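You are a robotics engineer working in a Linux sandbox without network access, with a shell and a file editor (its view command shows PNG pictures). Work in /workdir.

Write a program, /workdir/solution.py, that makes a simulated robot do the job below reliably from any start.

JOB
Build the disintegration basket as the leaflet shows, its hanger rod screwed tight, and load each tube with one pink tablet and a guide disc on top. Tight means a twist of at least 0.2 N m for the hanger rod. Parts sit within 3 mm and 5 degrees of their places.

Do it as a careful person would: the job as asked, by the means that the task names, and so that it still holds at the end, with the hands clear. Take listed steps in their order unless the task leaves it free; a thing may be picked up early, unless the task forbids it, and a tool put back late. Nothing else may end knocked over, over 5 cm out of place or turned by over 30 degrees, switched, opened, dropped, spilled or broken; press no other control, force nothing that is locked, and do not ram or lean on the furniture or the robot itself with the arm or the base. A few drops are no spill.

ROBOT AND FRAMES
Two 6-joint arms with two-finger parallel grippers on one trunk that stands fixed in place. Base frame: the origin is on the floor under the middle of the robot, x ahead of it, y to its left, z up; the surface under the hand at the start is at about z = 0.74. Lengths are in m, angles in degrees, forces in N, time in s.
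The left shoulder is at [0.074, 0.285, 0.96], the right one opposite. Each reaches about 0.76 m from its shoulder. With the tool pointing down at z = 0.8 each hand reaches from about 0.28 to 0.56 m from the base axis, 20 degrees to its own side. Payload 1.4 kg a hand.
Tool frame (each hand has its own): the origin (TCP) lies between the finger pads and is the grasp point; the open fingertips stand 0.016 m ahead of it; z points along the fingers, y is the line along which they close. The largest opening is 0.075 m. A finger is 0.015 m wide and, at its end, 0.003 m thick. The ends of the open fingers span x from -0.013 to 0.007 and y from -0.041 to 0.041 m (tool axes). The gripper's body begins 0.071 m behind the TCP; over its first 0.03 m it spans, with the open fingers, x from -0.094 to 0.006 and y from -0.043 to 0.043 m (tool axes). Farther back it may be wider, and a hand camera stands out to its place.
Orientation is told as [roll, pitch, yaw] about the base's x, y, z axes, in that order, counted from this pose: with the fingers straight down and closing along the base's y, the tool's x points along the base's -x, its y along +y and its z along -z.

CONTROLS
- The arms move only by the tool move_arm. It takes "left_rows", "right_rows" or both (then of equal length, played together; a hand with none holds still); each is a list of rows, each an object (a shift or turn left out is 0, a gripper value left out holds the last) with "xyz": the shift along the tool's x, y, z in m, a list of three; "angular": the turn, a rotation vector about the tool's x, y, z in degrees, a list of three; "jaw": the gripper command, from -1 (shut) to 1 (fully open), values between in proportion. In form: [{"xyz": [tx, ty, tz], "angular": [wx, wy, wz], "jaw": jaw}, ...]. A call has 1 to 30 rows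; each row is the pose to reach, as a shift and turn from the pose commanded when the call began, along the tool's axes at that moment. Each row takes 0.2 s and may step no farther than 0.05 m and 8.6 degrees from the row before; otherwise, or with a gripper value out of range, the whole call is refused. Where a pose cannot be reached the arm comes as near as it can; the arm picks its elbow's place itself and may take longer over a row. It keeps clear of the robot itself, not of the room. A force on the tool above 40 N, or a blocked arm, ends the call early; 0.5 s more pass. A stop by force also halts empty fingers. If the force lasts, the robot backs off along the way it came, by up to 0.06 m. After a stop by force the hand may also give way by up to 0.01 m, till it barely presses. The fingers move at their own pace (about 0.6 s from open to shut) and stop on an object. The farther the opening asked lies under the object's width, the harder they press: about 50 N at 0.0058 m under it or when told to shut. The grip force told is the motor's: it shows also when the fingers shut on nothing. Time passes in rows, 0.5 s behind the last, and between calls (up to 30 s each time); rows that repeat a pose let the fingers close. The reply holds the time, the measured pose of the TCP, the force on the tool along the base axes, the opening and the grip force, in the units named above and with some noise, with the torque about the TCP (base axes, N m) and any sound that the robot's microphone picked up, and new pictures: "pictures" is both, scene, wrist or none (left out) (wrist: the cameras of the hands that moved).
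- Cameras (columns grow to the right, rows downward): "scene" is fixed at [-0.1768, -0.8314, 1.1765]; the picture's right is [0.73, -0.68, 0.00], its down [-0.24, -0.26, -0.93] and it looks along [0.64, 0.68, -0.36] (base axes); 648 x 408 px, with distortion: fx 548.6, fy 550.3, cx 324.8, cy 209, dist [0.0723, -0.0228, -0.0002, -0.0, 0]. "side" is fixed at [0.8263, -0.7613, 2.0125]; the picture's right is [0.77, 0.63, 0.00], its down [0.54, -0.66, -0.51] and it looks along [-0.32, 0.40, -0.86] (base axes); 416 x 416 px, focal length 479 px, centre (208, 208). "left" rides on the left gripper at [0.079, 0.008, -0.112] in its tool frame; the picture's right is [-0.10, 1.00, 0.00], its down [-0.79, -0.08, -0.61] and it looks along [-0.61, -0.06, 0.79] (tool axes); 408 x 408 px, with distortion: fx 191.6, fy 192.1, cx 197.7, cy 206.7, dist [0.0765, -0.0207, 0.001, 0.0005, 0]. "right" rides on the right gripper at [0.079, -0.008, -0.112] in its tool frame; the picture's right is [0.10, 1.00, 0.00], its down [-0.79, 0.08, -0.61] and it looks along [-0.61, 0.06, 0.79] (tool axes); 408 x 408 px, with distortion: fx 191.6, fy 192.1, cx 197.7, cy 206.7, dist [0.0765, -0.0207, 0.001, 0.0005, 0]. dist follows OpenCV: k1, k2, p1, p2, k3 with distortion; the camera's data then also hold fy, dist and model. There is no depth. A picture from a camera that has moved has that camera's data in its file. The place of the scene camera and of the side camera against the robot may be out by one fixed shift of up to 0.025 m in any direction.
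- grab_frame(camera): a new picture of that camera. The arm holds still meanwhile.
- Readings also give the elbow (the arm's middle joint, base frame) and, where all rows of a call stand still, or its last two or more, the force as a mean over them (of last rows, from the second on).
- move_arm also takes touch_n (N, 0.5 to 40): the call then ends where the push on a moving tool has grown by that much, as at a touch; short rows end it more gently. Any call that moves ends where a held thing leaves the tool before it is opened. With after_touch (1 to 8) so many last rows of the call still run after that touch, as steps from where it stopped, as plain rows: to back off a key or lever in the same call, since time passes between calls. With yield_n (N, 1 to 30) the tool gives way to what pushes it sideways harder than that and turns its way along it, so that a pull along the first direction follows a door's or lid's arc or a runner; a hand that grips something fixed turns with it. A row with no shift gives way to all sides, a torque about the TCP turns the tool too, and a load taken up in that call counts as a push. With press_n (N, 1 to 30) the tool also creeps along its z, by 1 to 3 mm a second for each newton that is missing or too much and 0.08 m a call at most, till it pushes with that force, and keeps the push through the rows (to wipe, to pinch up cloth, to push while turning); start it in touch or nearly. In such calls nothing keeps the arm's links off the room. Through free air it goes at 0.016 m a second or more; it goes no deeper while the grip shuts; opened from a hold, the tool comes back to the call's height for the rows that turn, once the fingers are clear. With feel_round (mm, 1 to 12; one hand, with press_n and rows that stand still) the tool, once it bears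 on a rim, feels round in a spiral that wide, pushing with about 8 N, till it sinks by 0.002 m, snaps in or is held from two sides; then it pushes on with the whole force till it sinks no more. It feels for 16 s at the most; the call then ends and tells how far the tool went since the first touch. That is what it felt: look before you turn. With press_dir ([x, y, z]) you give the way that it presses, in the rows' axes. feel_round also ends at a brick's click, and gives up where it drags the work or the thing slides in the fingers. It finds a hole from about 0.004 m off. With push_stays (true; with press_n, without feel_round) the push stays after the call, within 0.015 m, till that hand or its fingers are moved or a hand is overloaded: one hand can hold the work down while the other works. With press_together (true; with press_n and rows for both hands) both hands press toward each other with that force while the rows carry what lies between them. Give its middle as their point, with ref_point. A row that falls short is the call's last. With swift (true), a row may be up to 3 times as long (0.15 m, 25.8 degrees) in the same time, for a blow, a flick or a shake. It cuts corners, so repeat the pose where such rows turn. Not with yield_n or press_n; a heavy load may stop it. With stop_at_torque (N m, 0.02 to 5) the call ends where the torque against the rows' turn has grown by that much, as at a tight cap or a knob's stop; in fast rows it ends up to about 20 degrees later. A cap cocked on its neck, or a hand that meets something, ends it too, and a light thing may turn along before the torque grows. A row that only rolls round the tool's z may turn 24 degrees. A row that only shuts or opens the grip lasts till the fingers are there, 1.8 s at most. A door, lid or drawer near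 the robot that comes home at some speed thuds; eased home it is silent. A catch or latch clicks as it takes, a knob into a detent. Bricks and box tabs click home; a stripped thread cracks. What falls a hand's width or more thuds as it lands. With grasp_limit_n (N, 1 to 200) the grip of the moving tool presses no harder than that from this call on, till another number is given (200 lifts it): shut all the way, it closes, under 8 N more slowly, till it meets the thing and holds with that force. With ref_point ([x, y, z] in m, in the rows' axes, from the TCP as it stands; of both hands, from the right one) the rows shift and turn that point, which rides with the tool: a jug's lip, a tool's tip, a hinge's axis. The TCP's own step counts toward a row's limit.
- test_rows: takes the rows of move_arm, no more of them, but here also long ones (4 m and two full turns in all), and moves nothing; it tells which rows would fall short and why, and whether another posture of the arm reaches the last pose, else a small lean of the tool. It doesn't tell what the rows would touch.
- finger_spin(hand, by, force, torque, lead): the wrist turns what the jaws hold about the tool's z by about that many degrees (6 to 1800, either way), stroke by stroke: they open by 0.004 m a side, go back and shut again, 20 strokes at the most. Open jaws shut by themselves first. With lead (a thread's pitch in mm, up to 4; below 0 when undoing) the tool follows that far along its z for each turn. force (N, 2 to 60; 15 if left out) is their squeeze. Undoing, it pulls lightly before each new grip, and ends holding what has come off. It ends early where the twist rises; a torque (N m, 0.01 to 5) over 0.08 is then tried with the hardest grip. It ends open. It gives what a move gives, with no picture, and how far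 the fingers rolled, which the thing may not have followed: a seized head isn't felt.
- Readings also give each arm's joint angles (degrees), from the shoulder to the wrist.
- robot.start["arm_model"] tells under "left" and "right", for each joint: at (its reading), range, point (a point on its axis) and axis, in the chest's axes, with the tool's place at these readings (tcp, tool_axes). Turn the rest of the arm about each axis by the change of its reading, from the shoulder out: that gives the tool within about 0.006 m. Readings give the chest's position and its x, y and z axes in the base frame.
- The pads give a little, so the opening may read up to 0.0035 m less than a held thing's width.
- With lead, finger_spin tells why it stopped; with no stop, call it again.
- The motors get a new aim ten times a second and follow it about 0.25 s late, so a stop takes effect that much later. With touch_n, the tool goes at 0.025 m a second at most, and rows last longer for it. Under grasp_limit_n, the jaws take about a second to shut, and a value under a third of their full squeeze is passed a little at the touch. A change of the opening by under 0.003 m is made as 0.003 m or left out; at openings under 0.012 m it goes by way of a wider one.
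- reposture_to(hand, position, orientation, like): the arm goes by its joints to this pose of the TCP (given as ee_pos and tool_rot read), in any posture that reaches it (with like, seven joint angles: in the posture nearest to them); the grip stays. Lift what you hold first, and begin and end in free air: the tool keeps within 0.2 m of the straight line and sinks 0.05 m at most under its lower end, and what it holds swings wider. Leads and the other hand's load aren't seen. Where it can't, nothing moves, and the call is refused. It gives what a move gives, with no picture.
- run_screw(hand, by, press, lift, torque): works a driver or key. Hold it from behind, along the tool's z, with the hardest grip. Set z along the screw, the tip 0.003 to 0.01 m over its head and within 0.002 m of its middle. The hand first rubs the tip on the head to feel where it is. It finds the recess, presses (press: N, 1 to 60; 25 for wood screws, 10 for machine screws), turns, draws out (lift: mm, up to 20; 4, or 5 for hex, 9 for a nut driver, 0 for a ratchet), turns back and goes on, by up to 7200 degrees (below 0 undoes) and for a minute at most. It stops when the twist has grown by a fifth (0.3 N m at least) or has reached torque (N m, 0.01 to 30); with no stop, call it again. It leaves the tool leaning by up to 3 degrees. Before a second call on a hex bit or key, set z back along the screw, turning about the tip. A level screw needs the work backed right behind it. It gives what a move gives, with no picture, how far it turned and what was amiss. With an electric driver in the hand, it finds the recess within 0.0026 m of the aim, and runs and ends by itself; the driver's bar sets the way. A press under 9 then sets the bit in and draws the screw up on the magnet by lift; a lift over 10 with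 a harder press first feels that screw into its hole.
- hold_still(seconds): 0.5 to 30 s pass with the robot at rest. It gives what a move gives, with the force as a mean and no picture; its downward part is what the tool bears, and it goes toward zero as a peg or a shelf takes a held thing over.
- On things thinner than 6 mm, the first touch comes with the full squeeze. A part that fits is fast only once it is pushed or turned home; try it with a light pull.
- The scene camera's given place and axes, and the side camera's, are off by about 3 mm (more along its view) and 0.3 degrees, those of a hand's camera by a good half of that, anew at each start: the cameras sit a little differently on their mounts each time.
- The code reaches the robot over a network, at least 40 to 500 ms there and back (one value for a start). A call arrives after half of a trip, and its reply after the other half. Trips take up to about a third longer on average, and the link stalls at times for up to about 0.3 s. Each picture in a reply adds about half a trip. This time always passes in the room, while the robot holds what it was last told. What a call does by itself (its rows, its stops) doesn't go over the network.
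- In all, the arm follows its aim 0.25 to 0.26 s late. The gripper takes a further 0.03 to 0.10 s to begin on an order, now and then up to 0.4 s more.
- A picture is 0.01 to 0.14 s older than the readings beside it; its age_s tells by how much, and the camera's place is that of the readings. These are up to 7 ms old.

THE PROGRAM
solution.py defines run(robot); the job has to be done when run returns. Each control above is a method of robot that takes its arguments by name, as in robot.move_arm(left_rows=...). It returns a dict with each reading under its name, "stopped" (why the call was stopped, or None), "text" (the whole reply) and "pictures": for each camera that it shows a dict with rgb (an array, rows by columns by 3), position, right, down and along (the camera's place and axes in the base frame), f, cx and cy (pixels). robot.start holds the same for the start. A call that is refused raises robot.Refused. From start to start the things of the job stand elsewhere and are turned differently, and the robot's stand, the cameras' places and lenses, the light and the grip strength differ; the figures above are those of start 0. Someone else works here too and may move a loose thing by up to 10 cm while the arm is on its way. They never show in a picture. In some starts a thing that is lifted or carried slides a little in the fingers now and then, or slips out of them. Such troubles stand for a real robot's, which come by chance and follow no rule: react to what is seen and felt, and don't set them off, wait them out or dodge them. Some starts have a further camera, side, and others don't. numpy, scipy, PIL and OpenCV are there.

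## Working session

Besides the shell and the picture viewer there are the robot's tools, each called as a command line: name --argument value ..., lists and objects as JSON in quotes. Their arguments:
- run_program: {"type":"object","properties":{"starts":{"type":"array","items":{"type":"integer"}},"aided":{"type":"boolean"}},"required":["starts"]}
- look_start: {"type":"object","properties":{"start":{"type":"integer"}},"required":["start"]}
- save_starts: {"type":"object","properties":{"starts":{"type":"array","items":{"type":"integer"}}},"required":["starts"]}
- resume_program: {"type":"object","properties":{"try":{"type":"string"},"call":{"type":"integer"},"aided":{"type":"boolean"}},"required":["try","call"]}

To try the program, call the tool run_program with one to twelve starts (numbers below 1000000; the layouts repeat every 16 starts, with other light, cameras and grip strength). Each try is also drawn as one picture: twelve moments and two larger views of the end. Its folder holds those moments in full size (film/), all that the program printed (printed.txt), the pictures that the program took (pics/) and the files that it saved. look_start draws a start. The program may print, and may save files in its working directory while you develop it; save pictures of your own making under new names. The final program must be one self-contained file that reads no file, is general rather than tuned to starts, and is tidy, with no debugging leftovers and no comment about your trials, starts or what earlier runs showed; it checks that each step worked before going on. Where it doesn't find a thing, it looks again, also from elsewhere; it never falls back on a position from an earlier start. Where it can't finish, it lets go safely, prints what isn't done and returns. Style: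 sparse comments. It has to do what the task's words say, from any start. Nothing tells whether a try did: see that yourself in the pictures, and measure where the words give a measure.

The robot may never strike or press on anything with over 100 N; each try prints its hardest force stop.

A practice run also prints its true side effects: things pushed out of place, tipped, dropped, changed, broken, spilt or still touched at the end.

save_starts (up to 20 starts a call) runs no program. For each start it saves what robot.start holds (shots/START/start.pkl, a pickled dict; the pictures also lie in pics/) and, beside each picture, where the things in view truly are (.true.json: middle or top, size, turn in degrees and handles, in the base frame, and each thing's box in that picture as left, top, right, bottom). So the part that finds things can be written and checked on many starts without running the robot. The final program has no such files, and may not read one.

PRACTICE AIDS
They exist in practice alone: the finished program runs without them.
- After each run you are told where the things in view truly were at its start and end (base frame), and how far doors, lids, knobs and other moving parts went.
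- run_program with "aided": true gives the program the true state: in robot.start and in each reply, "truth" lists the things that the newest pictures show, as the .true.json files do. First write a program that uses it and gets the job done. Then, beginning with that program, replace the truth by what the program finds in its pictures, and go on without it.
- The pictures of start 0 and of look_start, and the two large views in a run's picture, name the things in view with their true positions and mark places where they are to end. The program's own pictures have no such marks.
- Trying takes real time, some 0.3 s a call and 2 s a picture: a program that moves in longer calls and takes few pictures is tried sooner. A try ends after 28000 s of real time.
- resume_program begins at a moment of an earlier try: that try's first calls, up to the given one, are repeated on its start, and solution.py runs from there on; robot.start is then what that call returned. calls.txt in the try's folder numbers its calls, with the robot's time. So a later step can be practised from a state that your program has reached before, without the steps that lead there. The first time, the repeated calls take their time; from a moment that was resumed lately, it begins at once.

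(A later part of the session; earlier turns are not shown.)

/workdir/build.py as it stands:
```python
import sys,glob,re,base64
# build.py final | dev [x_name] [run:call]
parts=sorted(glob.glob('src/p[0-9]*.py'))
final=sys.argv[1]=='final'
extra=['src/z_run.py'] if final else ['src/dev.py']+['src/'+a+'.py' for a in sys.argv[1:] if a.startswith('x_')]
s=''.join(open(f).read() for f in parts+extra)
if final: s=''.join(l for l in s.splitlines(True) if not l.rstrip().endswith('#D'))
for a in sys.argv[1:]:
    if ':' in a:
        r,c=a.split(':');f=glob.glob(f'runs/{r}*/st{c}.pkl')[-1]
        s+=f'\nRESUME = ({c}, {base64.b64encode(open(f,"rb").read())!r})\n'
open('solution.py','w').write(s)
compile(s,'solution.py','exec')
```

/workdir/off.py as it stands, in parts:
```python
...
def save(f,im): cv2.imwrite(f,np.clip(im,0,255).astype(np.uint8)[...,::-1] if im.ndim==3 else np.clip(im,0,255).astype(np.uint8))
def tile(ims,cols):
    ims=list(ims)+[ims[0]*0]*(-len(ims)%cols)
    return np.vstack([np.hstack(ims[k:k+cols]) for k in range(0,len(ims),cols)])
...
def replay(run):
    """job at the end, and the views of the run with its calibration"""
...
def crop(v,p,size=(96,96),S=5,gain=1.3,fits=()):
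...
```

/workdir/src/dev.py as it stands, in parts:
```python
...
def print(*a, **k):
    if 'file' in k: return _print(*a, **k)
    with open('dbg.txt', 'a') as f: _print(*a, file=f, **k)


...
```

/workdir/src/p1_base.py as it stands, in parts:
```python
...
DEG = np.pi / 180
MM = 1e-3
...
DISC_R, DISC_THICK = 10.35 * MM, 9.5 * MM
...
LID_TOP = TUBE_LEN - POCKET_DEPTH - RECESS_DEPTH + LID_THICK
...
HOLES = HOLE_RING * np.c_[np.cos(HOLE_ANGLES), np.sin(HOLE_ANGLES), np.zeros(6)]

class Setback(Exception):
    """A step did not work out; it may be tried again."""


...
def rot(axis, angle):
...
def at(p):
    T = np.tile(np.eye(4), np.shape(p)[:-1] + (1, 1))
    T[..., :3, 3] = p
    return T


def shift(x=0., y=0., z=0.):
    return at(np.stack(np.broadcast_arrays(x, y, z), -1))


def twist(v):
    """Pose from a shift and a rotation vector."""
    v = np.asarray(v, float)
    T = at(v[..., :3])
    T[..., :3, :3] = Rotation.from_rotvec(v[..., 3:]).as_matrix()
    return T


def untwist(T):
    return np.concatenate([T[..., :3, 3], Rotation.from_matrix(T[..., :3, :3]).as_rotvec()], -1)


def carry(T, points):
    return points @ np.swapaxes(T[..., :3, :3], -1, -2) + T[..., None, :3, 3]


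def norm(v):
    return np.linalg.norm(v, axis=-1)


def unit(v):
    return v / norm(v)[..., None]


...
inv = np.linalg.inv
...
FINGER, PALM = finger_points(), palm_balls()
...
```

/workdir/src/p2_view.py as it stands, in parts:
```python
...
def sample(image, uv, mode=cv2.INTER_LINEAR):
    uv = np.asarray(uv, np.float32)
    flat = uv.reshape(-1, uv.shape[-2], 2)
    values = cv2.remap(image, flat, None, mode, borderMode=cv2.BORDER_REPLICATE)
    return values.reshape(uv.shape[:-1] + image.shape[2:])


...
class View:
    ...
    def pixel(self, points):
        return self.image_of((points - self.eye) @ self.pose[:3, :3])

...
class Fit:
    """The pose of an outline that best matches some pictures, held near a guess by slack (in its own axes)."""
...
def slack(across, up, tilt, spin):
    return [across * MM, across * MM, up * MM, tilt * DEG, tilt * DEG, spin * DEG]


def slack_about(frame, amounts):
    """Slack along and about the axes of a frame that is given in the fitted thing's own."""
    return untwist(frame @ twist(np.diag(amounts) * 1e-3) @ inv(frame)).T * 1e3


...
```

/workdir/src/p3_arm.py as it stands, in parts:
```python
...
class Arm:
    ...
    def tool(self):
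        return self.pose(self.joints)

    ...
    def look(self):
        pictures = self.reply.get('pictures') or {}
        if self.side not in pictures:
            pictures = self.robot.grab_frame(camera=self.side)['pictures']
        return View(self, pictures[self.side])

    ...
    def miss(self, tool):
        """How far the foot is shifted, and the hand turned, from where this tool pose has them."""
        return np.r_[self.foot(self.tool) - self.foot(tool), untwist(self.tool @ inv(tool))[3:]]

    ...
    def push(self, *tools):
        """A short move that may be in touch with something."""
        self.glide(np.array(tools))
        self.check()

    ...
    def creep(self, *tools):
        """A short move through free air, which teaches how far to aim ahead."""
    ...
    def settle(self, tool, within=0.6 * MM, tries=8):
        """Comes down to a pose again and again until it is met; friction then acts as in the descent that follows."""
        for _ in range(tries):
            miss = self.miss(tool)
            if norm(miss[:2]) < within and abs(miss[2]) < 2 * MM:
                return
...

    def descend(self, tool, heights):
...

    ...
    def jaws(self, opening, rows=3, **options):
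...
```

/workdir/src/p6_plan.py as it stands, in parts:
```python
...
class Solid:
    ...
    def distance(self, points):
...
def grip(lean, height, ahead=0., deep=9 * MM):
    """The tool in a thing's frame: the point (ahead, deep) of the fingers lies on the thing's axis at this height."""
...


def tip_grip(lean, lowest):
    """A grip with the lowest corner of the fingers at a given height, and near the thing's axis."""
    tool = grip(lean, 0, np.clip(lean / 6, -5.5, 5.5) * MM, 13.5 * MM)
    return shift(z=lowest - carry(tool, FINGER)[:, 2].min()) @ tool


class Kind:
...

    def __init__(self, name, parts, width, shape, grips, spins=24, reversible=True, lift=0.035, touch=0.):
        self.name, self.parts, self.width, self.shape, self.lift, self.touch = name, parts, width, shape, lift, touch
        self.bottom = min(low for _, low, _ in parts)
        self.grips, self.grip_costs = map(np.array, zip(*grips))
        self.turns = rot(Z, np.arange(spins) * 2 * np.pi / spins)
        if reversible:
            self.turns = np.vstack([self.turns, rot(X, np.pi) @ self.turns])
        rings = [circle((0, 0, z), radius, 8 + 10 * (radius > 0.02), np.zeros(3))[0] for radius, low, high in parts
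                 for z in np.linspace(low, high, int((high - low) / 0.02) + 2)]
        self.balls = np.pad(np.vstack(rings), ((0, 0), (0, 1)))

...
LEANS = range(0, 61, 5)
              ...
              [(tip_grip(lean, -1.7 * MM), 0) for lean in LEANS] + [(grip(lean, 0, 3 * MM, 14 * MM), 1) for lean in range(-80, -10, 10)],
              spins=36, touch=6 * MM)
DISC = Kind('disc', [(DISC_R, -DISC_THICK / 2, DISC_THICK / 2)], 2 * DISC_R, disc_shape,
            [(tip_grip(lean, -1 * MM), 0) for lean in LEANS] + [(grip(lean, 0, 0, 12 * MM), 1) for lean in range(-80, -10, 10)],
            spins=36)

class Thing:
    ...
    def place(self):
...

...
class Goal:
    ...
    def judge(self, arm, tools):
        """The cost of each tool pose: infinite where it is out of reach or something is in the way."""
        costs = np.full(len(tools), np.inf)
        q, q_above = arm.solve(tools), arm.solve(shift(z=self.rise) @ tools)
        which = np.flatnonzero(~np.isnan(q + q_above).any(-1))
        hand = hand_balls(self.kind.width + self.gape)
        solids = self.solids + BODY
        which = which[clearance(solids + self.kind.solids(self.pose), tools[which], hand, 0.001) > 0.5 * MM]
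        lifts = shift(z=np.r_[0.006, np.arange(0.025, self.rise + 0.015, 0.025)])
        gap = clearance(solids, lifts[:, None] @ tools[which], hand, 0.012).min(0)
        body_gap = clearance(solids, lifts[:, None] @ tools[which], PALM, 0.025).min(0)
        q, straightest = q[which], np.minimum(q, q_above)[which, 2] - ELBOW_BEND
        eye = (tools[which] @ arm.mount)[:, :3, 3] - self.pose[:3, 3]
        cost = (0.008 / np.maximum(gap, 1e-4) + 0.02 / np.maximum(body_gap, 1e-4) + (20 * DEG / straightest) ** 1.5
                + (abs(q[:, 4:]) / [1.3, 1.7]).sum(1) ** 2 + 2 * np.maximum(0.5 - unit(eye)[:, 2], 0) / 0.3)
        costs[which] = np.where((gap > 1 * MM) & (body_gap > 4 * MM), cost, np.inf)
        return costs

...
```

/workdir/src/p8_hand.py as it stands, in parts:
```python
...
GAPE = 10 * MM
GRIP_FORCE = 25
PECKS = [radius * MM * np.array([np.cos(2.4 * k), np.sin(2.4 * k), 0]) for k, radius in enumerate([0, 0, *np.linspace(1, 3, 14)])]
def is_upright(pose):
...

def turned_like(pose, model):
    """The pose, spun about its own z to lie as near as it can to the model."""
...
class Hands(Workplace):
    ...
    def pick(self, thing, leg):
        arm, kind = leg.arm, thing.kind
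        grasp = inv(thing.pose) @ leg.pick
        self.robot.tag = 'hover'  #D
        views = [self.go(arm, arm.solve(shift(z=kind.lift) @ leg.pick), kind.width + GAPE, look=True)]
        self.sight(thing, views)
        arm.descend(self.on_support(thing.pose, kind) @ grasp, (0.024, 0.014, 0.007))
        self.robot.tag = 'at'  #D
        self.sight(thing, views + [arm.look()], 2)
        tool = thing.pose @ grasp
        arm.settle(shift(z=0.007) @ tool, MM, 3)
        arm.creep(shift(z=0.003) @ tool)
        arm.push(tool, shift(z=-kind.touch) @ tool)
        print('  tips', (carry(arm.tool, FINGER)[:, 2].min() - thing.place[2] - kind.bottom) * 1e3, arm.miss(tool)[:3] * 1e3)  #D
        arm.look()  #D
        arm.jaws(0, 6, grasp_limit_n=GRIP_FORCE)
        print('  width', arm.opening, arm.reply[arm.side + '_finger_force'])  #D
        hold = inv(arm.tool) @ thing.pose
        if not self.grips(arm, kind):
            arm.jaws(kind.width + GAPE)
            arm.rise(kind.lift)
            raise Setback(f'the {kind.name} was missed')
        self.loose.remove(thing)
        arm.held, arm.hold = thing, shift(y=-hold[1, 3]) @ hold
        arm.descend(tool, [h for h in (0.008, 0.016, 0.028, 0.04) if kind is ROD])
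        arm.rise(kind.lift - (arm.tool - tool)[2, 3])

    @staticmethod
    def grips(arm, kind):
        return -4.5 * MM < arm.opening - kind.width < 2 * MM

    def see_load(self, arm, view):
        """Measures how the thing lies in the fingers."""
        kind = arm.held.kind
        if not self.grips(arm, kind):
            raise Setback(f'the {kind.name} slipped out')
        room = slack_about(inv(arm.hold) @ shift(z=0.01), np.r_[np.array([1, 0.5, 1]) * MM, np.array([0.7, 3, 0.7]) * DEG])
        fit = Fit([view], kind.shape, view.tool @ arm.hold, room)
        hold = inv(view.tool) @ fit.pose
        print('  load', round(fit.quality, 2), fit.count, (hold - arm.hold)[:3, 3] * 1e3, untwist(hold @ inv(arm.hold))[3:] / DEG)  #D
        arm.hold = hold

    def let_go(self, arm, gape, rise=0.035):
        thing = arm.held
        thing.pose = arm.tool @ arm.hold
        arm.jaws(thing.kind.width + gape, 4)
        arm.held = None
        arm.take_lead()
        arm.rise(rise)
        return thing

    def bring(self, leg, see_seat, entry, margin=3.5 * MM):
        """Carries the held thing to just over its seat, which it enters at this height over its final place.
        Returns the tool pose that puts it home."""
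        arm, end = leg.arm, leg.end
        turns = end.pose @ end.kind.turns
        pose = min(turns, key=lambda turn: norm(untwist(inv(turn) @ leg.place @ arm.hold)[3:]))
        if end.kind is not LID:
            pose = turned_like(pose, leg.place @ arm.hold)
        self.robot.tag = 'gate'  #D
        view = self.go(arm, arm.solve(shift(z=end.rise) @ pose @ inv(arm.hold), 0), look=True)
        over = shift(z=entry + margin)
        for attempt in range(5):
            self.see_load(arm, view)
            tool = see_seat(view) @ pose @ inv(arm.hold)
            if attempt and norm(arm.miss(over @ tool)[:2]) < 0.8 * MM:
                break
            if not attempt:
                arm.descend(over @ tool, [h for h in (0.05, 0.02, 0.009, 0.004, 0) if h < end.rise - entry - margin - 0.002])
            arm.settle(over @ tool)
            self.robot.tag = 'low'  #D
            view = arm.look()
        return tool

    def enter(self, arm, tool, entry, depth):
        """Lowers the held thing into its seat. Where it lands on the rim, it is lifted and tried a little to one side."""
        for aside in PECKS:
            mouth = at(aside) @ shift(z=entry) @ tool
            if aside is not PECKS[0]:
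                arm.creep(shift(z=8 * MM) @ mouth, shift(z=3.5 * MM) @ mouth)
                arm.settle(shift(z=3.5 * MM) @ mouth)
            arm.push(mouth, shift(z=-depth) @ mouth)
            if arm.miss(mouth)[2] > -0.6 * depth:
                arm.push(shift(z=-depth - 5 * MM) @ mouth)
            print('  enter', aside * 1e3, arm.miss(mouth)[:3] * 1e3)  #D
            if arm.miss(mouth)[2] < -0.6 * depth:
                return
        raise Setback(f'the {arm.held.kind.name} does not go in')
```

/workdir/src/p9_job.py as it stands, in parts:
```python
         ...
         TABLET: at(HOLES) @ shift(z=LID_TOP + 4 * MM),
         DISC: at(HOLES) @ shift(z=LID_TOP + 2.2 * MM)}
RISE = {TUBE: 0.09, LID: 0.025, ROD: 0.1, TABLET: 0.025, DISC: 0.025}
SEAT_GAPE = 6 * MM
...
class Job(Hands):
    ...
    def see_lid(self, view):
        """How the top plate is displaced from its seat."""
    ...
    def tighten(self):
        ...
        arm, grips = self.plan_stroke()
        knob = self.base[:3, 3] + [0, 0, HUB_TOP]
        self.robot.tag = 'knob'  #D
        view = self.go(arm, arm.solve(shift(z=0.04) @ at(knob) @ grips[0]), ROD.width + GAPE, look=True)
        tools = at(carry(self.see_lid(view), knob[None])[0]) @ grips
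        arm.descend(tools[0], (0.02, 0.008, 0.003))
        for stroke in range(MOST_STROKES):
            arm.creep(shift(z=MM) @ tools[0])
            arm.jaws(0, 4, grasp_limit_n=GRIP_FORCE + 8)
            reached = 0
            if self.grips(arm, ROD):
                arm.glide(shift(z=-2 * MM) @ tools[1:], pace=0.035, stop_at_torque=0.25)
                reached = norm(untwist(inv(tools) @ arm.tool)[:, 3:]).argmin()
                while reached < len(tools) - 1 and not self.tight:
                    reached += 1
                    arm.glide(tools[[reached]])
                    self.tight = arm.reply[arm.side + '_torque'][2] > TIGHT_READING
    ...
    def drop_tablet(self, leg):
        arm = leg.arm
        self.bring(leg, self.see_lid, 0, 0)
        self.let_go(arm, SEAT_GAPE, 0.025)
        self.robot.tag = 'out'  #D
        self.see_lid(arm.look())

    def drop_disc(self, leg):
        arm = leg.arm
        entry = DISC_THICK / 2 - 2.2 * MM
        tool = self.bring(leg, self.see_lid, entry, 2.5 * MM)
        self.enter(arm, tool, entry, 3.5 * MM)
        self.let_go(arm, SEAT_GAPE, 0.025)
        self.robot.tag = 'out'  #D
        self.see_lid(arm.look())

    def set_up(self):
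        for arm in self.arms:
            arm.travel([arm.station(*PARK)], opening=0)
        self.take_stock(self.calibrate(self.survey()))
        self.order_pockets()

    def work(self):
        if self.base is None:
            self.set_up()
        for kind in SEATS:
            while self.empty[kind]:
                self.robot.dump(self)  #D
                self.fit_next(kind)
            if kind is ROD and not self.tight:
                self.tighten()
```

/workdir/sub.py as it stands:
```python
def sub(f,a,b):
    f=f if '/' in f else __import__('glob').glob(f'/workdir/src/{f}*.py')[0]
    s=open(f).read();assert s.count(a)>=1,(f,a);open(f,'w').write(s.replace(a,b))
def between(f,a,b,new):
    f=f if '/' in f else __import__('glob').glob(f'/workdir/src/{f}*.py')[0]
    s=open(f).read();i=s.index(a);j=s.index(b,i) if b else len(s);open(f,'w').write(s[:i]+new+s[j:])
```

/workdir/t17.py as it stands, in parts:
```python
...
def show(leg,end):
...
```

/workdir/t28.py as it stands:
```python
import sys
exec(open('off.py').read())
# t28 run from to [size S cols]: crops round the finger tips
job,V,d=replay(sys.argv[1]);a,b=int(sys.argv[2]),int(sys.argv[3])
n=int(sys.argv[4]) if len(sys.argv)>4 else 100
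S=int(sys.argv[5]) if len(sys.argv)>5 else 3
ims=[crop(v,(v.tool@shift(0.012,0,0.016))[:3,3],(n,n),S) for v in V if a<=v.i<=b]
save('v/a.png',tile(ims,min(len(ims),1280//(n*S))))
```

View /workdir/v/a.png

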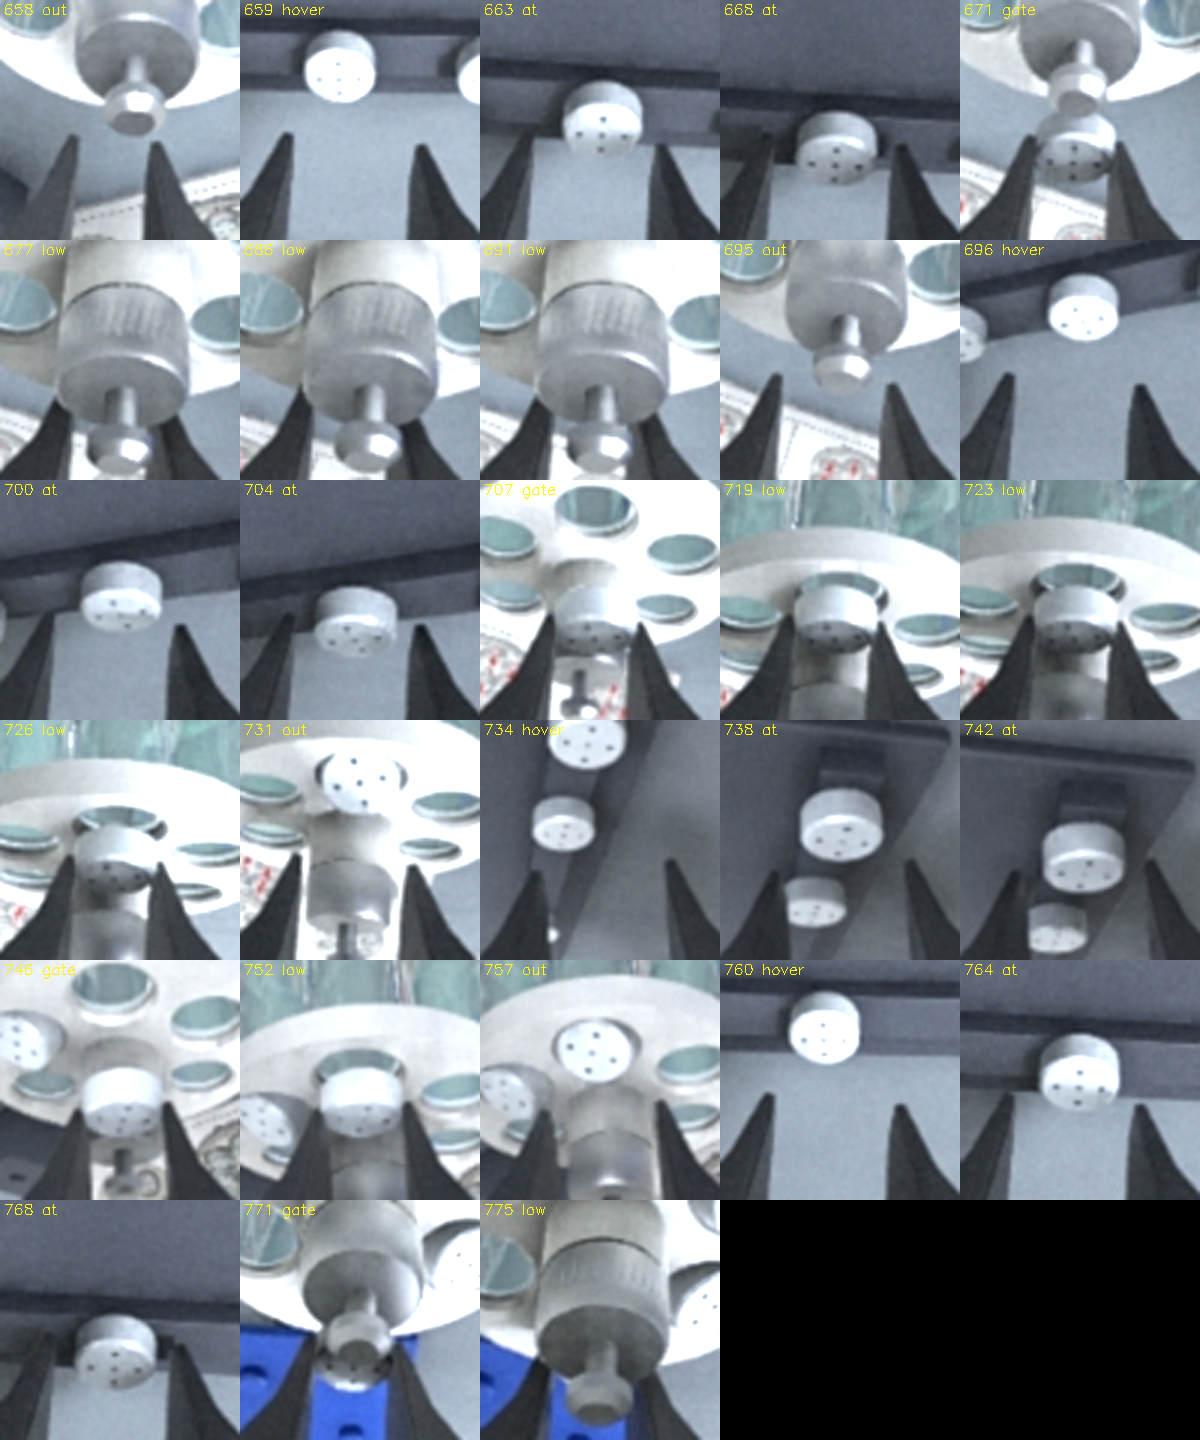

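```bash
cd /workdir && cat > e.py <<'E'
exec(open('sub.py').read())
open('src/p2_view.py','a').write('''

def match_bores(view, guess, slack):
    """The pose of a disc, from the five dark bores in its top, and how clearly they show."""
    light = cv2.morphologyEx(view.grey, cv2.MORPH_CLOSE, np.ones((5, 5), np.uint8))
    spots = cv2.GaussianBlur(1 - view.grey / (light + 0.01), (0, 0), 0.6)
    random = np.random.default_rng(0)
    x, spins = random.normal(size=(30000, 6)), random.uniform(0, np.pi / 2, 30000)
    for spread in (0.25, 0.15, 0.08, 0.04, 0.02, 0):
        poses = guess @ twist(x @ slack.T) @ rot(Z, spins)
        darkness = np.maximum(sample(spots, view.pixel(carry(poses, BORES)), cv2.INTER_CUBIC), 0)
        best = np.argsort(0.001 * norm(x) ** 2 - np.sqrt(darkness).mean(1))[:300]
        pose, clearness = poses[best[0]], np.sort(darkness[best[0]])[1]
        x = np.repeat(x[best], 15, 0) + spread * random.normal(size=(4500, 6))
        spins = np.repeat(spins[best], 15) + 0.4 * spread * random.normal(size=4500)
    return pose, clearness
''')
sub('p1','''

class Setback''','''BORES = np.array([[0, 0, 4.75], [6, 0, 4.75], [0, 6, 4.75], [-6, 0, 4.75], [0, -6, 4.75]]) * MM


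class Setback''')
E
python e.py; cat > t29.py <<'E'
exec(open('off.py').read())
import time
job,V,d=replay('023')
ims=[]
for v in V:
    if v.i<659 or v.tag not in('gate','low','at'): continue
    lean={**{i:20 for i in range(659,696)},**{i:30 for i in range(696,758)}}.get(v.i,20)
    if v.tag=='at' and v.i not in (668,704,742,768): continue
    hold=inv(tip_grip(lean,0.5*MM))
    room=slack_about(inv(hold)@shift(0.005,0,0.014),np.r_[np.array([1.5,.7,1.5])*MM,np.array([.7,5,.7])*DEG])
    t=time.time();p,c=match_bores(v,v.tool@hold,room)
    h=inv(v.tool)@p
    ray=unit(h[:3,3]-v.arm.mount[:3,3]);perp=np.cross([0,1,0],ray)
    tr=[t for t in v.rep.get('truth',[]) if 'disc' in t['name'] and norm(np.array(t['centre'])-p[:3,3])<.016]
    print(v.i,v.tag,round(c,3),'perp,y,ray',np.array([(h-hold)[:3,3]@perp,h[1,3],(h-hold)[:3,3]@ray])*1e3,'tilt',np.arcsin(p[:2,2])/DEG,tr and tr[0].get('tilt'),round(time.time()-t,2))
    ims.append(crop(v,p[:3,3],(50,50),5,1.2,[(lambda e:{'a':[BORES]},p)]))
save('v/a.png',tile(ims,5))
E
python t29.py
```

```text
668 at 0.273 perp,y,ray [-2.8   0.19 -0.02] tilt [ 0.1  -0.26] 0 0.07
671 gate 0.232 perp,y,ray [-2.23 -0.39 -0.88] tilt [-0.07  0.1 ] 0 0.07
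677 low 0.024 perp,y,ray [-1.5  -1.32 -0.65] tilt [6.73 3.32] 4 0.07
686 low 0.023 perp,y,ray [0.33 0.75 2.1 ] tilt [16.09  8.7 ] 3 0.07
691 low 0.098 perp,y,ray [ 1.1  -0.85 -2.41] tilt [15.71  8.18] 4 0.07
704 at 0.167 perp,y,ray [-2.41 -0.23 -0.89] tilt [ 0.38 -0.59] 0 0.07
707 gate 0.169 perp,y,ray [-2.09 -0.27 -0.87] tilt [1.82 0.49] 1 0.07
719 low 0.215 perp,y,ray [-2.26 -0.43 -1.92] tilt [ 0.58 -0.16] 0 0.07
723 low 0.181 perp,y,ray [-2.21 -0.4  -1.27] tilt [-1.75 -2.19] 3 0.07
726 low 0.175 perp,y,ray [-2.1  -0.38 -1.48] tilt [-4.21 -3.62] 7 0.07
742 at 0.157 perp,y,ray [-6.13 -1.02  1.75] tilt [ 2.06 -3.38] 0 0.07
746 gate 0.124 perp,y,ray [-2.31  0.24 -0.74] tilt [0.59 0.12] 0 0.07
752 low 0.054 perp,y,ray [-2.28  0.16 -0.24] tilt [ 2.22 -1.38] 1 0.07
768 at 0.228 perp,y,ray [-3.6   0.03 -0.09] tilt [ 0.82 -0.19] 0 0.07
771 gate 0.104 perp,y,ray [-3.33 -0.12 -0.54] tilt [0.16 0.24] 1 0.07
775 low 0.085 perp,y,ray [-0.64  1.15 -1.33] tilt [-0.78 -6.21] 1 0.07
```

View /workdir/v/a.png

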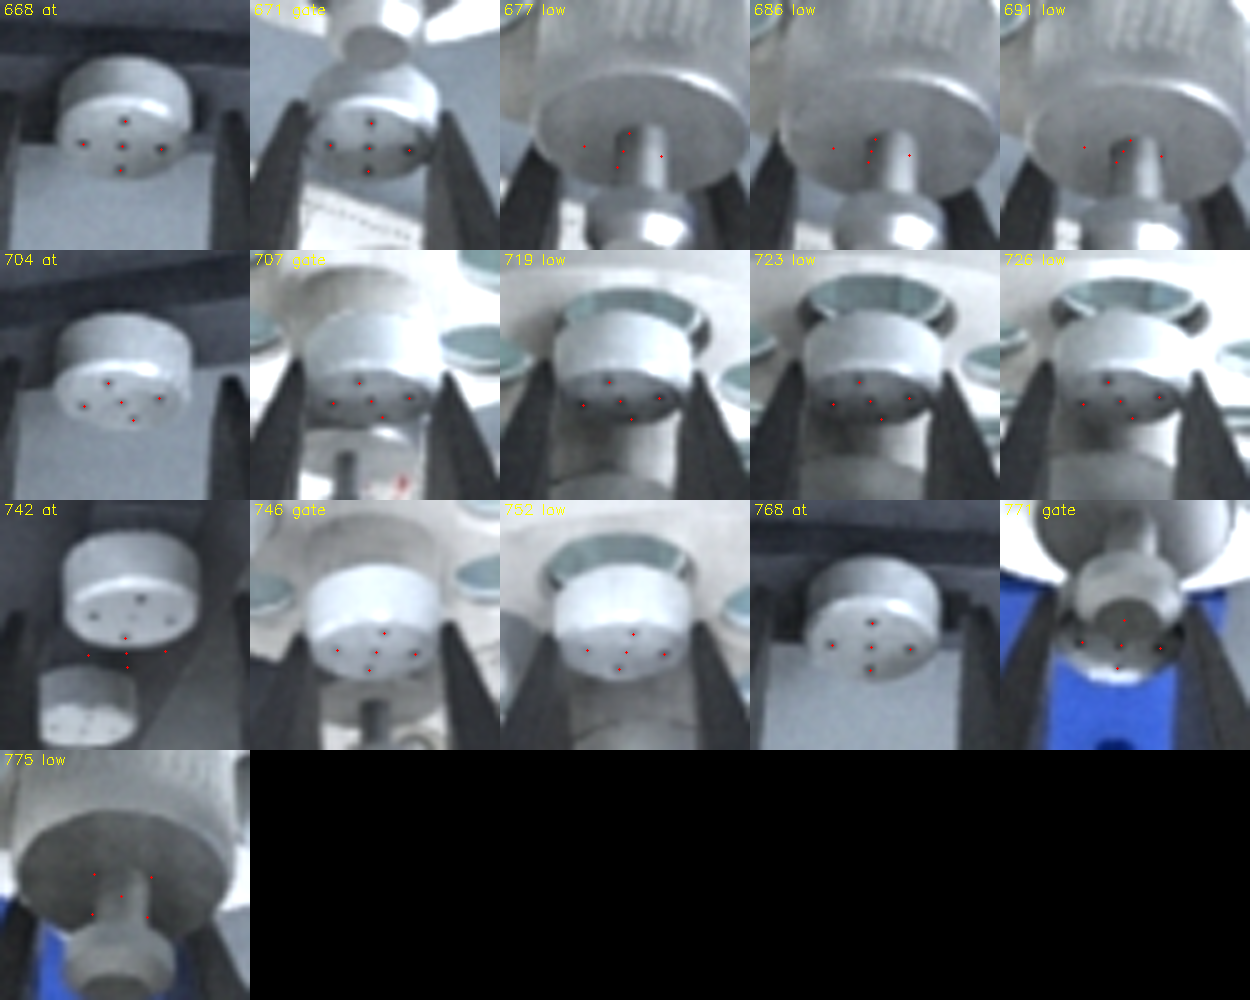

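```bash
cd /workdir && cat > e.py <<'E'
exec(open('sub.py').read())
sub('p2','''    light = cv2.morphologyEx(view.grey, cv2.MORPH_CLOSE, np.ones((5, 5), np.uint8))
''','''    lines = np.ones((1, 7)), np.ones((5, 1)), np.eye(5), np.eye(5)[::-1]
    light = np.minimum.reduce([cv2.morphologyEx(view.grey, cv2.MORPH_CLOSE, np.uint8(line)) for line in lines])
''')
sub('p6','''        costs[which] = np.where(''','''        sight_line = self.pose[:3, 3] + unit(eye)[:, None] * np.arange(0.025, 0.09, 0.008)[:, None]
        in_sight = np.minimum.reduce([solid.distance(sight_line).min(1) for solid in solids]) / self.kind.width
        cost += self.kind.sight_cost * np.clip(1.5 - 2.5 * in_sight, 0, 1)
        costs[which] = np.where(''')
sub('p6','lift=0.035, touch=0.):','lift=0.035, touch=0., sight_cost=0):')
sub('p6','''        self.name, self.parts, self.width, self.shape, self.lift, self.touch = name, parts, width, shape, lift, touch
''','''        self.name, self.parts, self.width, self.shape = name, parts, width, shape
        self.lift, self.touch, self.sight_cost = lift, touch, sight_cost
''')
sub('p6','spins=36, touch=6 * MM)','spins=36, touch=6 * MM, sight_cost=2)')
sub('p6','''[(tip_grip(lean, -1 * MM), 0) for lean in LEANS] + [(grip(lean, 0, 0, 12 * MM), 1) for lean in range(-80, -10, 10)],
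            spins=36)''','''[(tip_grip(lean, -1 * MM), lean / 20) for lean in LEANS] + [(grip(lean, 0, 0, 12 * MM), 4) for lean in range(-80, -10, 10)],
            spins=36, sight_cost=6)''')
sub('p6','np.clip(lean / 6, -5.5, 5.5) * MM, 13.5 * MM)','min(lean / 6, 4) * MM, 14 * MM)')
sub('p8','''        tool = thing.pose @ grasp
''','''        tool = thing.pose @ grasp
        if kind is DISC and is_upright(thing.pose):
            tool = self.feel_top(arm, tool, thing.place[2] + DISC_THICK / 2)
''')
sub('p8','''        arm.creep(shift(z=0.003) @ tool)
        arm.push(tool, shift''','''        arm.descend(tool, (0.004, 0.002))
        arm.push(tool, shift''')
sub('p8','''    @staticmethod
    def grips(''','''    @staticmethod
    def feel_top(arm, tool, top):
        """Touches a flat top with shut fingers, and raises or lowers a tool pose by what that top is out."""
        touching = shift(z=top - carry(tool, FINGER)[:, 2].min()) @ tool
        opening = arm.opening
        arm.creep(shift(z=7 * MM) @ touching)
        arm.jaws(0)
        arm.push(touching, shift(z=-6 * MM) @ touching)
        error = arm.miss(touching)[2] + 0.4 * MM
        print('  top', error * 1e3)  #D
        arm.push(shift(z=10 * MM) @ touching)
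        arm.jaws(opening)
        return shift(z=error) @ tool

    @staticmethod
    def grips(''')
sub('p8','arm.jaws(0, 6, grasp_limit_n=GRIP_FORCE)','arm.jaws(0, 6, grasp_limit_n=FIRM_GRIP if kind is DISC else GRIP)')
sub('p8','GRIP_FORCE = 25','GRIP, FIRM_GRIP = 25, 40')
sub('p9','GRIP_FORCE + 8','FIRM_GRIP')
between('p8','''        room = slack_about(inv(arm.hold)''','''    def let_go''','''        room = slack_about(inv(arm.hold) @ shift(z=0.01), np.r_[np.array([1, 0.5, 1]) * MM, np.array([0.7, 3, 0.7]) * DEG])
        if kind is DISC:
            pose, clearness = match_bores(view, view.tool @ arm.hold, room)
            pose = turned_like(pose, view.tool @ arm.hold)
            seen = clearness > 0.03
        else:
            fit = Fit([view], kind.shape, view.tool @ arm.hold, room)
            pose, seen = fit.pose, fit.count > 12
            clearness = fit.count, fit.quality  #D
        hold = inv(view.tool) @ pose
        print('  load', np.round(clearness, 2), (hold - arm.hold)[:3, 3] * 1e3, untwist(hold @ inv(arm.hold))[3:] / DEG)  #D
        if seen:
            arm.hold = hold

''')
between('p9','''    def drop_disc''','''    def set_up''','''    def drop_disc(self, leg):
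        """A camera tells badly how far off the disc is, so it is first set on the edge of its hole, whose height is known."""
        arm = leg.arm
        beside = self.bring(leg, self.see_lid, 0, 5 * MM, within=2 * MM) @ shift(y=4 * MM)
        arm.creep(shift(z=4 * MM) @ beside)
        arm.push(beside, shift(z=-5 * MM) @ beside)
        self.robot.tag = 'probe'  #D
        view = arm.look()
        self.see_load(arm, view)
        mouth = self.see_lid(view) @ leg.end.pose
        disc = view.tool @ arm.hold
        ray = disc[:3, 3] - view.eye
        disc = at(ray * (mouth - disc)[2, 3] / ray[2]) @ disc
        print('  probe', (disc - view.tool @ arm.hold)[:3, 3] * 1e3, (disc - mouth)[:3, 3] * 1e3)  #D
        arm.hold = inv(view.tool) @ disc
        tool = turned_like(mouth, disc) @ inv(arm.hold)
        arm.push(shift(z=10 * MM) @ beside)
        arm.creep(shift(z=8 * MM) @ tool)
        self.enter(arm, tool, 0, 3.7 * MM)
        self.robot.tag = 'in'; arm.look()  #D
        self.let_go(arm, SEAT_GAPE, 0.025)
        self.robot.tag = 'out'  #D
        self.see_lid(arm.look())

''')
sub('p9','DISC: at(HOLES) @ shift(z=LID_TOP + 2.2 * MM)','DISC: at(HOLES) @ shift(z=LID_TOP + DISC_THICK / 2)')
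sub('p8','entry, margin=3.5 * MM):','entry, margin=3.5 * MM, within=0.8 * MM):')
sub('p8','[:2]) < 0.8 * MM:','[:2]) < within:')
sub('p8','arm.settle(over @ tool)','arm.settle(over @ tool, 0.75 * within)')
sub('p8','''                arm.creep(shift(z=8 * MM) @ mouth, shift(z=3.5 * MM) @ mouth)
                arm.settle(shift(z=3.5 * MM) @ mouth)
''','''                arm.creep(shift(z=8 * MM) @ mouth, shift(z=3.5 * MM) @ mouth)
            arm.settle(shift(z=3.5 * MM) @ mouth, 0.8 * MM if aside is PECKS[0] else 0.6 * MM)
''')
sub('p9','self.bring(leg, self.see_lid, 0, 0)','self.bring(leg, self.see_lid, 0, 0, within=1.5 * MM)')
E
python e.py; python t29.py | cut -c1-100 | sed -n '1,2p;11,13p'; python build.py dev x_3 023:658; echo > src/x_3.py;  python build.py dev x_3 023:658
```

```text
668 at 0.209 perp,y,ray [-2.64  0.15 -0.27] tilt [0.73 0.21] 0 0.08
671 gate 0.144 perp,y,ray [-2.11 -0.39 -0.92] tilt [0.61 0.56] 0 0.07
742 at 0.081 perp,y,ray [-0.63  0.46 -0.11] tilt [-0.18  0.94] 0 0.08
746 gate 0.069 perp,y,ray [-1.76  0.14 -1.25] tilt [0.65 0.11] 0 0.07
752 low 0.03 perp,y,ray [-1.73  0.15 -0.81] tilt [ 2.3  -1.27] 1 0.07
```

resume_program --try "023_start33" --call 658 --aided true

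```text
start 33: the program ran to its end; ended at 1785 s after 265 calls; force stops 0; side effects: db disc1 is still touched; db plate is still touched; picture: runs/024_start33/film.png
truly, at the start (base frame, m): basket tube middle [0.637, 0.297, 0.779], turned 123.0 degrees; pink test tablet middle [0.325, 0.004, 0.743], turned 130.0 degrees; guide disc middle [0.389, -0.171, 0.759], turned -77.0 degrees; basket tube middle [0.428, 0.116, 0.779], turned 140.0 degrees; pink test tablet middle [0.528, -0.242, 0.743], turned 159.0 degrees; guide disc middle [0.399, -0.216, 0.759], turned -77.0 degrees; basket tube middle [0.596, -0.061, 0.779], turned 158.0 degrees; pink test tablet middle [0.503, -0.126, 0.743], turned 41.0 degrees; guide disc middle [0.41, -0.261, 0.759], turned -77.0 degrees; basket tube middle [0.52, 0.389, 0.779], turned 62.0 degrees; pink test tablet middle [0.373, -0.252, 0.749], turned -6.0 degrees; guide disc middle [0.42, -0.306, 0.759], turned -77.0 degrees; basket tube middle [0.276, 0.033, 0.779], turned -45.0 degrees; pink test tablet middle [0.266, -0.331, 0.743], turned -142.0 degrees; guide disc middle [0.43, -0.351, 0.759], turned -77.0 degrees; basket tube middle [0.5, 0.103, 0.779], turned -65.0 degrees
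truly, at the end (base frame, m): basket tube middle [0.424, -0.026, 0.799], turned 63.0 degrees; pink test tablet middle [0.424, -0.024, 0.763], turned 118.0 degrees; guide disc middle [0.424, 0.005, 0.771], turned -55.0 degrees; basket tube middle [0.477, 0.005, 0.799], turned 129.0 degrees; pink test tablet middle [0.479, 0.005, 0.763], turned 177.0 degrees; guide disc middle [0.452, 0.018, 0.845], turned -97.0 degrees; basket tube middle [0.424, 0.005, 0.799], turned 167.0 degrees; pink test tablet middle [0.452, 0.021, 0.763], turned 108.0 degrees; guide disc middle [0.45, -0.041, 0.839], turned 10.0 degrees; basket tube middle [0.451, 0.021, 0.799], turned 20.0 degrees; guide disc middle [0.42, -0.306, 0.759], turned -77.0 degrees; basket tube middle [0.477, -0.026, 0.799], turned -25.0 degrees; guide disc middle [0.424, -0.025, 0.839], turned -41.0 degrees; basket tube middle [0.451, -0.041, 0.799], turned -65.0 degrees; pink test tablet middle [0.477, -0.026, 0.763], turned -26.0 degrees; guide disc middle [0.44, -0.395, 0.759], turned -77.0 degrees
Traceback (most recent call last):
  File "solution.py", line 1716, in run
    main(job)
    ~~~~^^^^^
  File "solution.py", line 1709, in main
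    job.work()
    ~~~~~~~~^^
  File "solution.py", line 1651, in work
    self.fit_next(kind)
    ~~~~~~~~~~~~~^^^^^^
  File "solution.py", line 1515, in fit_next
    {TUBE: self.seat_tube, LID: self.seat_lid, ROD: self.seat_rod, TABLET: self.drop_tablet, DISC: self.drop_disc}[kind](leg)
    ~~~~~~~~~~~~~~~~~~~~~~~~~~~~~~~~~~~~~~~~~~~~~~~~~~~~~~~~~~~~~~~~~~~~~~~~~~~~~~~~~~~~~~~~~~~~~~~~~~~~~~~~~~~~~~~~~~~~^^^^^
  File "solution.py", line 1633, in drop_disc
    self.enter(arm, tool, 0, 3.7 * MM)
    ~~~~~~~~~~^^^^^^^^^^^^^^^^^^^^^^^^
  File "solution.py", line 1447, in enter
    raise Setback(f'the {arm.held.kind.name} does not go in')
<run_path>.Setback: the disc does not go in
```

```bash
cd /workdir && grep -v "glide\|DUMP\|  go \|  lid" runs/024*/dbg.txt | sed 's/np.float64//g' | cut -c1-110 | head -150; python t28.py 024 658 990 70 3
```

```text
DISC 2 [ 421.29 -351.3   758.99] ('right', (5.2), True, (30.08768375689069), (29.99999999999999)) call 658
  sight disc 0.96 27 [-2.   -0.04 -0.23]
  sight disc 1.0 56 [ 0.59  0.02 -0.66]
  top 0.29864229984548596
  tips 3.803695241200579 [-0.83  0.67 -0.25]
  width 0.0192 33.5
  load 0.14 [-0.77 -0.48 -0.78] [-0.2   1.27  0.11]
  load 0.12 [ 0.32  0.02 -0.49] [-0.27  0.53  0.16]
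  load 0.12 [-0.35  0.    0.42] [ 0.19 -0.41 -0.12]
  probe [ 1.54  0.93 -0.91] [2.99 7.19 0.  ]
  enter [0. 0. 0.] [ 1.68  0.41 -2.17]
  enter [-0.  0.  0.] [ 1.4   1.69 -2.59]
DISC 1 [ 381.32 -171.34  758.91] ('left', (5.3), True, (30.044003742999116), (29.99999999999999)) call 705
  sight disc 0.93 26 [-0.77  1.15 -0.17]
  sight disc 0.95 53 [ 0.59 -0.97 -1.11]
  top -1.3590528816436858
  tips 3.121452705424711 [0.43 0.02 0.74]
  width 0.0192 33.4
  load 0.05 [-0.22  0.18 -0.24] [-0.16  0.83  0.09]
  load 0.07 [-0.   -0.06  0.09] [-0.04 -0.38  0.02]
  load 0.06 [-0.19 -0.09  0.27] [ 0.06  0.53 -0.04]
  probe [-0.51  0.38  0.33] [4.33 2.41 0.  ]
  enter [0. 0. 0.] [ 0.97 -1.53 -1.83]
  enter [-0.  0.  0.] [ 0.78 -0.08 -3.03]
DISC 3 [ 401.16 -261.23  758.95] ('right', (6.4), True, (30.014357903809152), (29.99999999999999)) call 749
  sight disc 1.0 28 [-1.73 -0.57 -0.2 ]
  sight disc 0.91 51 [ 1.08  0.09 -1.11]
  top 0.4943135571286335
  tips 3.674320649734465 [-0.65 -0.87 -0.57]
  width 0.0192 37.8
  load 0.06 [-2.2  -0.48 -2.48] [ 0.82 -2.04 -0.49]
  load 0.05 [-0.01 -0.09 -0.16] [ 1.08  0.41 -0.56]
  load 0.06 [ 0.23 -0.08 -0.33] [ 0.76  1.72 -0.32]
  probe [-0.17  4.42 -2.58] [-3.04  3.78  0.  ]
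  enter [0. 0. 0.] [ 0.68  0.51 -2.24]
DISC 0 [ 390.95 -216.24  758.88] ('left', (7.4), True, (35.1131369213631), (35.0)) call 789
  sight disc 1.0 28 [-0.48  1.54 -0.07]
  sight disc 1.0 56 [ 0.83 -1.73 -1.6 ]
  top -1.9093237469522522
  tips -0.03141525767039622 [-0.68  0.22 -1.86]
  width 0.0192 37.4
  load 0.1 [-0.69  0.14 -1.33] [ 0.06  3.13 -0.11]
  load 0.1 [ 0.1   0.04 -0.22] [ 0.53 -0.09 -0.42]
  load 0.1 [ 0.23 -0.03 -0.52] [ 0.11 -0.55 -0.1 ]
  probe [ 0.22 -2.89 -1.04] [ 6.57 -2.6   0.  ]
  enter [0. 0. 0.] [ 2.42 -2.5  -1.24]
  enter [-0.  0.  0.] [ 2.94 -1.12 -1.18]
  enter [ 0.09 -1.    0.  ] [ 2.32 -1.74 -1.85]
  enter [0.7  0.92 0.  ] [ 2.28 -0.99 -1.53]
  enter [-1.29 -0.23  0.  ] [ 2.68 -1.56 -1.24]
  enter [ 1.23 -0.78  0.  ] [ 1.62 -1.   -1.66]
  enter [-0.42  1.56  0.  ] [ 2.96 -1.42 -1.5 ]
  enter [-0.82 -1.57  0.  ] [ 2.53 -1.45 -1.56]
  enter [1.81 0.66 0.  ] [ 1.49 -1.31 -1.33]
  enter [-1.92  0.79  0.  ] [ 3.49 -1.89 -1.73]
  enter [ 0.95 -2.02  0.  ] [ 1.16 -0.63 -1.41]
  enter [0.71 2.28 0.  ] [ 1.89 -2.04 -1.33]
  enter [-2.2  -1.27  0.  ] [ 2.24 -1.97 -0.91]
  enter [ 2.63 -0.58  0.  ] [ 0.22 -0.62 -1.52]
  enter [-1.64  2.33  0.  ] [ 4.63 -2.03 -1.3 ]
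  enter [-0.38 -2.98  0.  ] [ 1.78 -0.39 -1.27]
```

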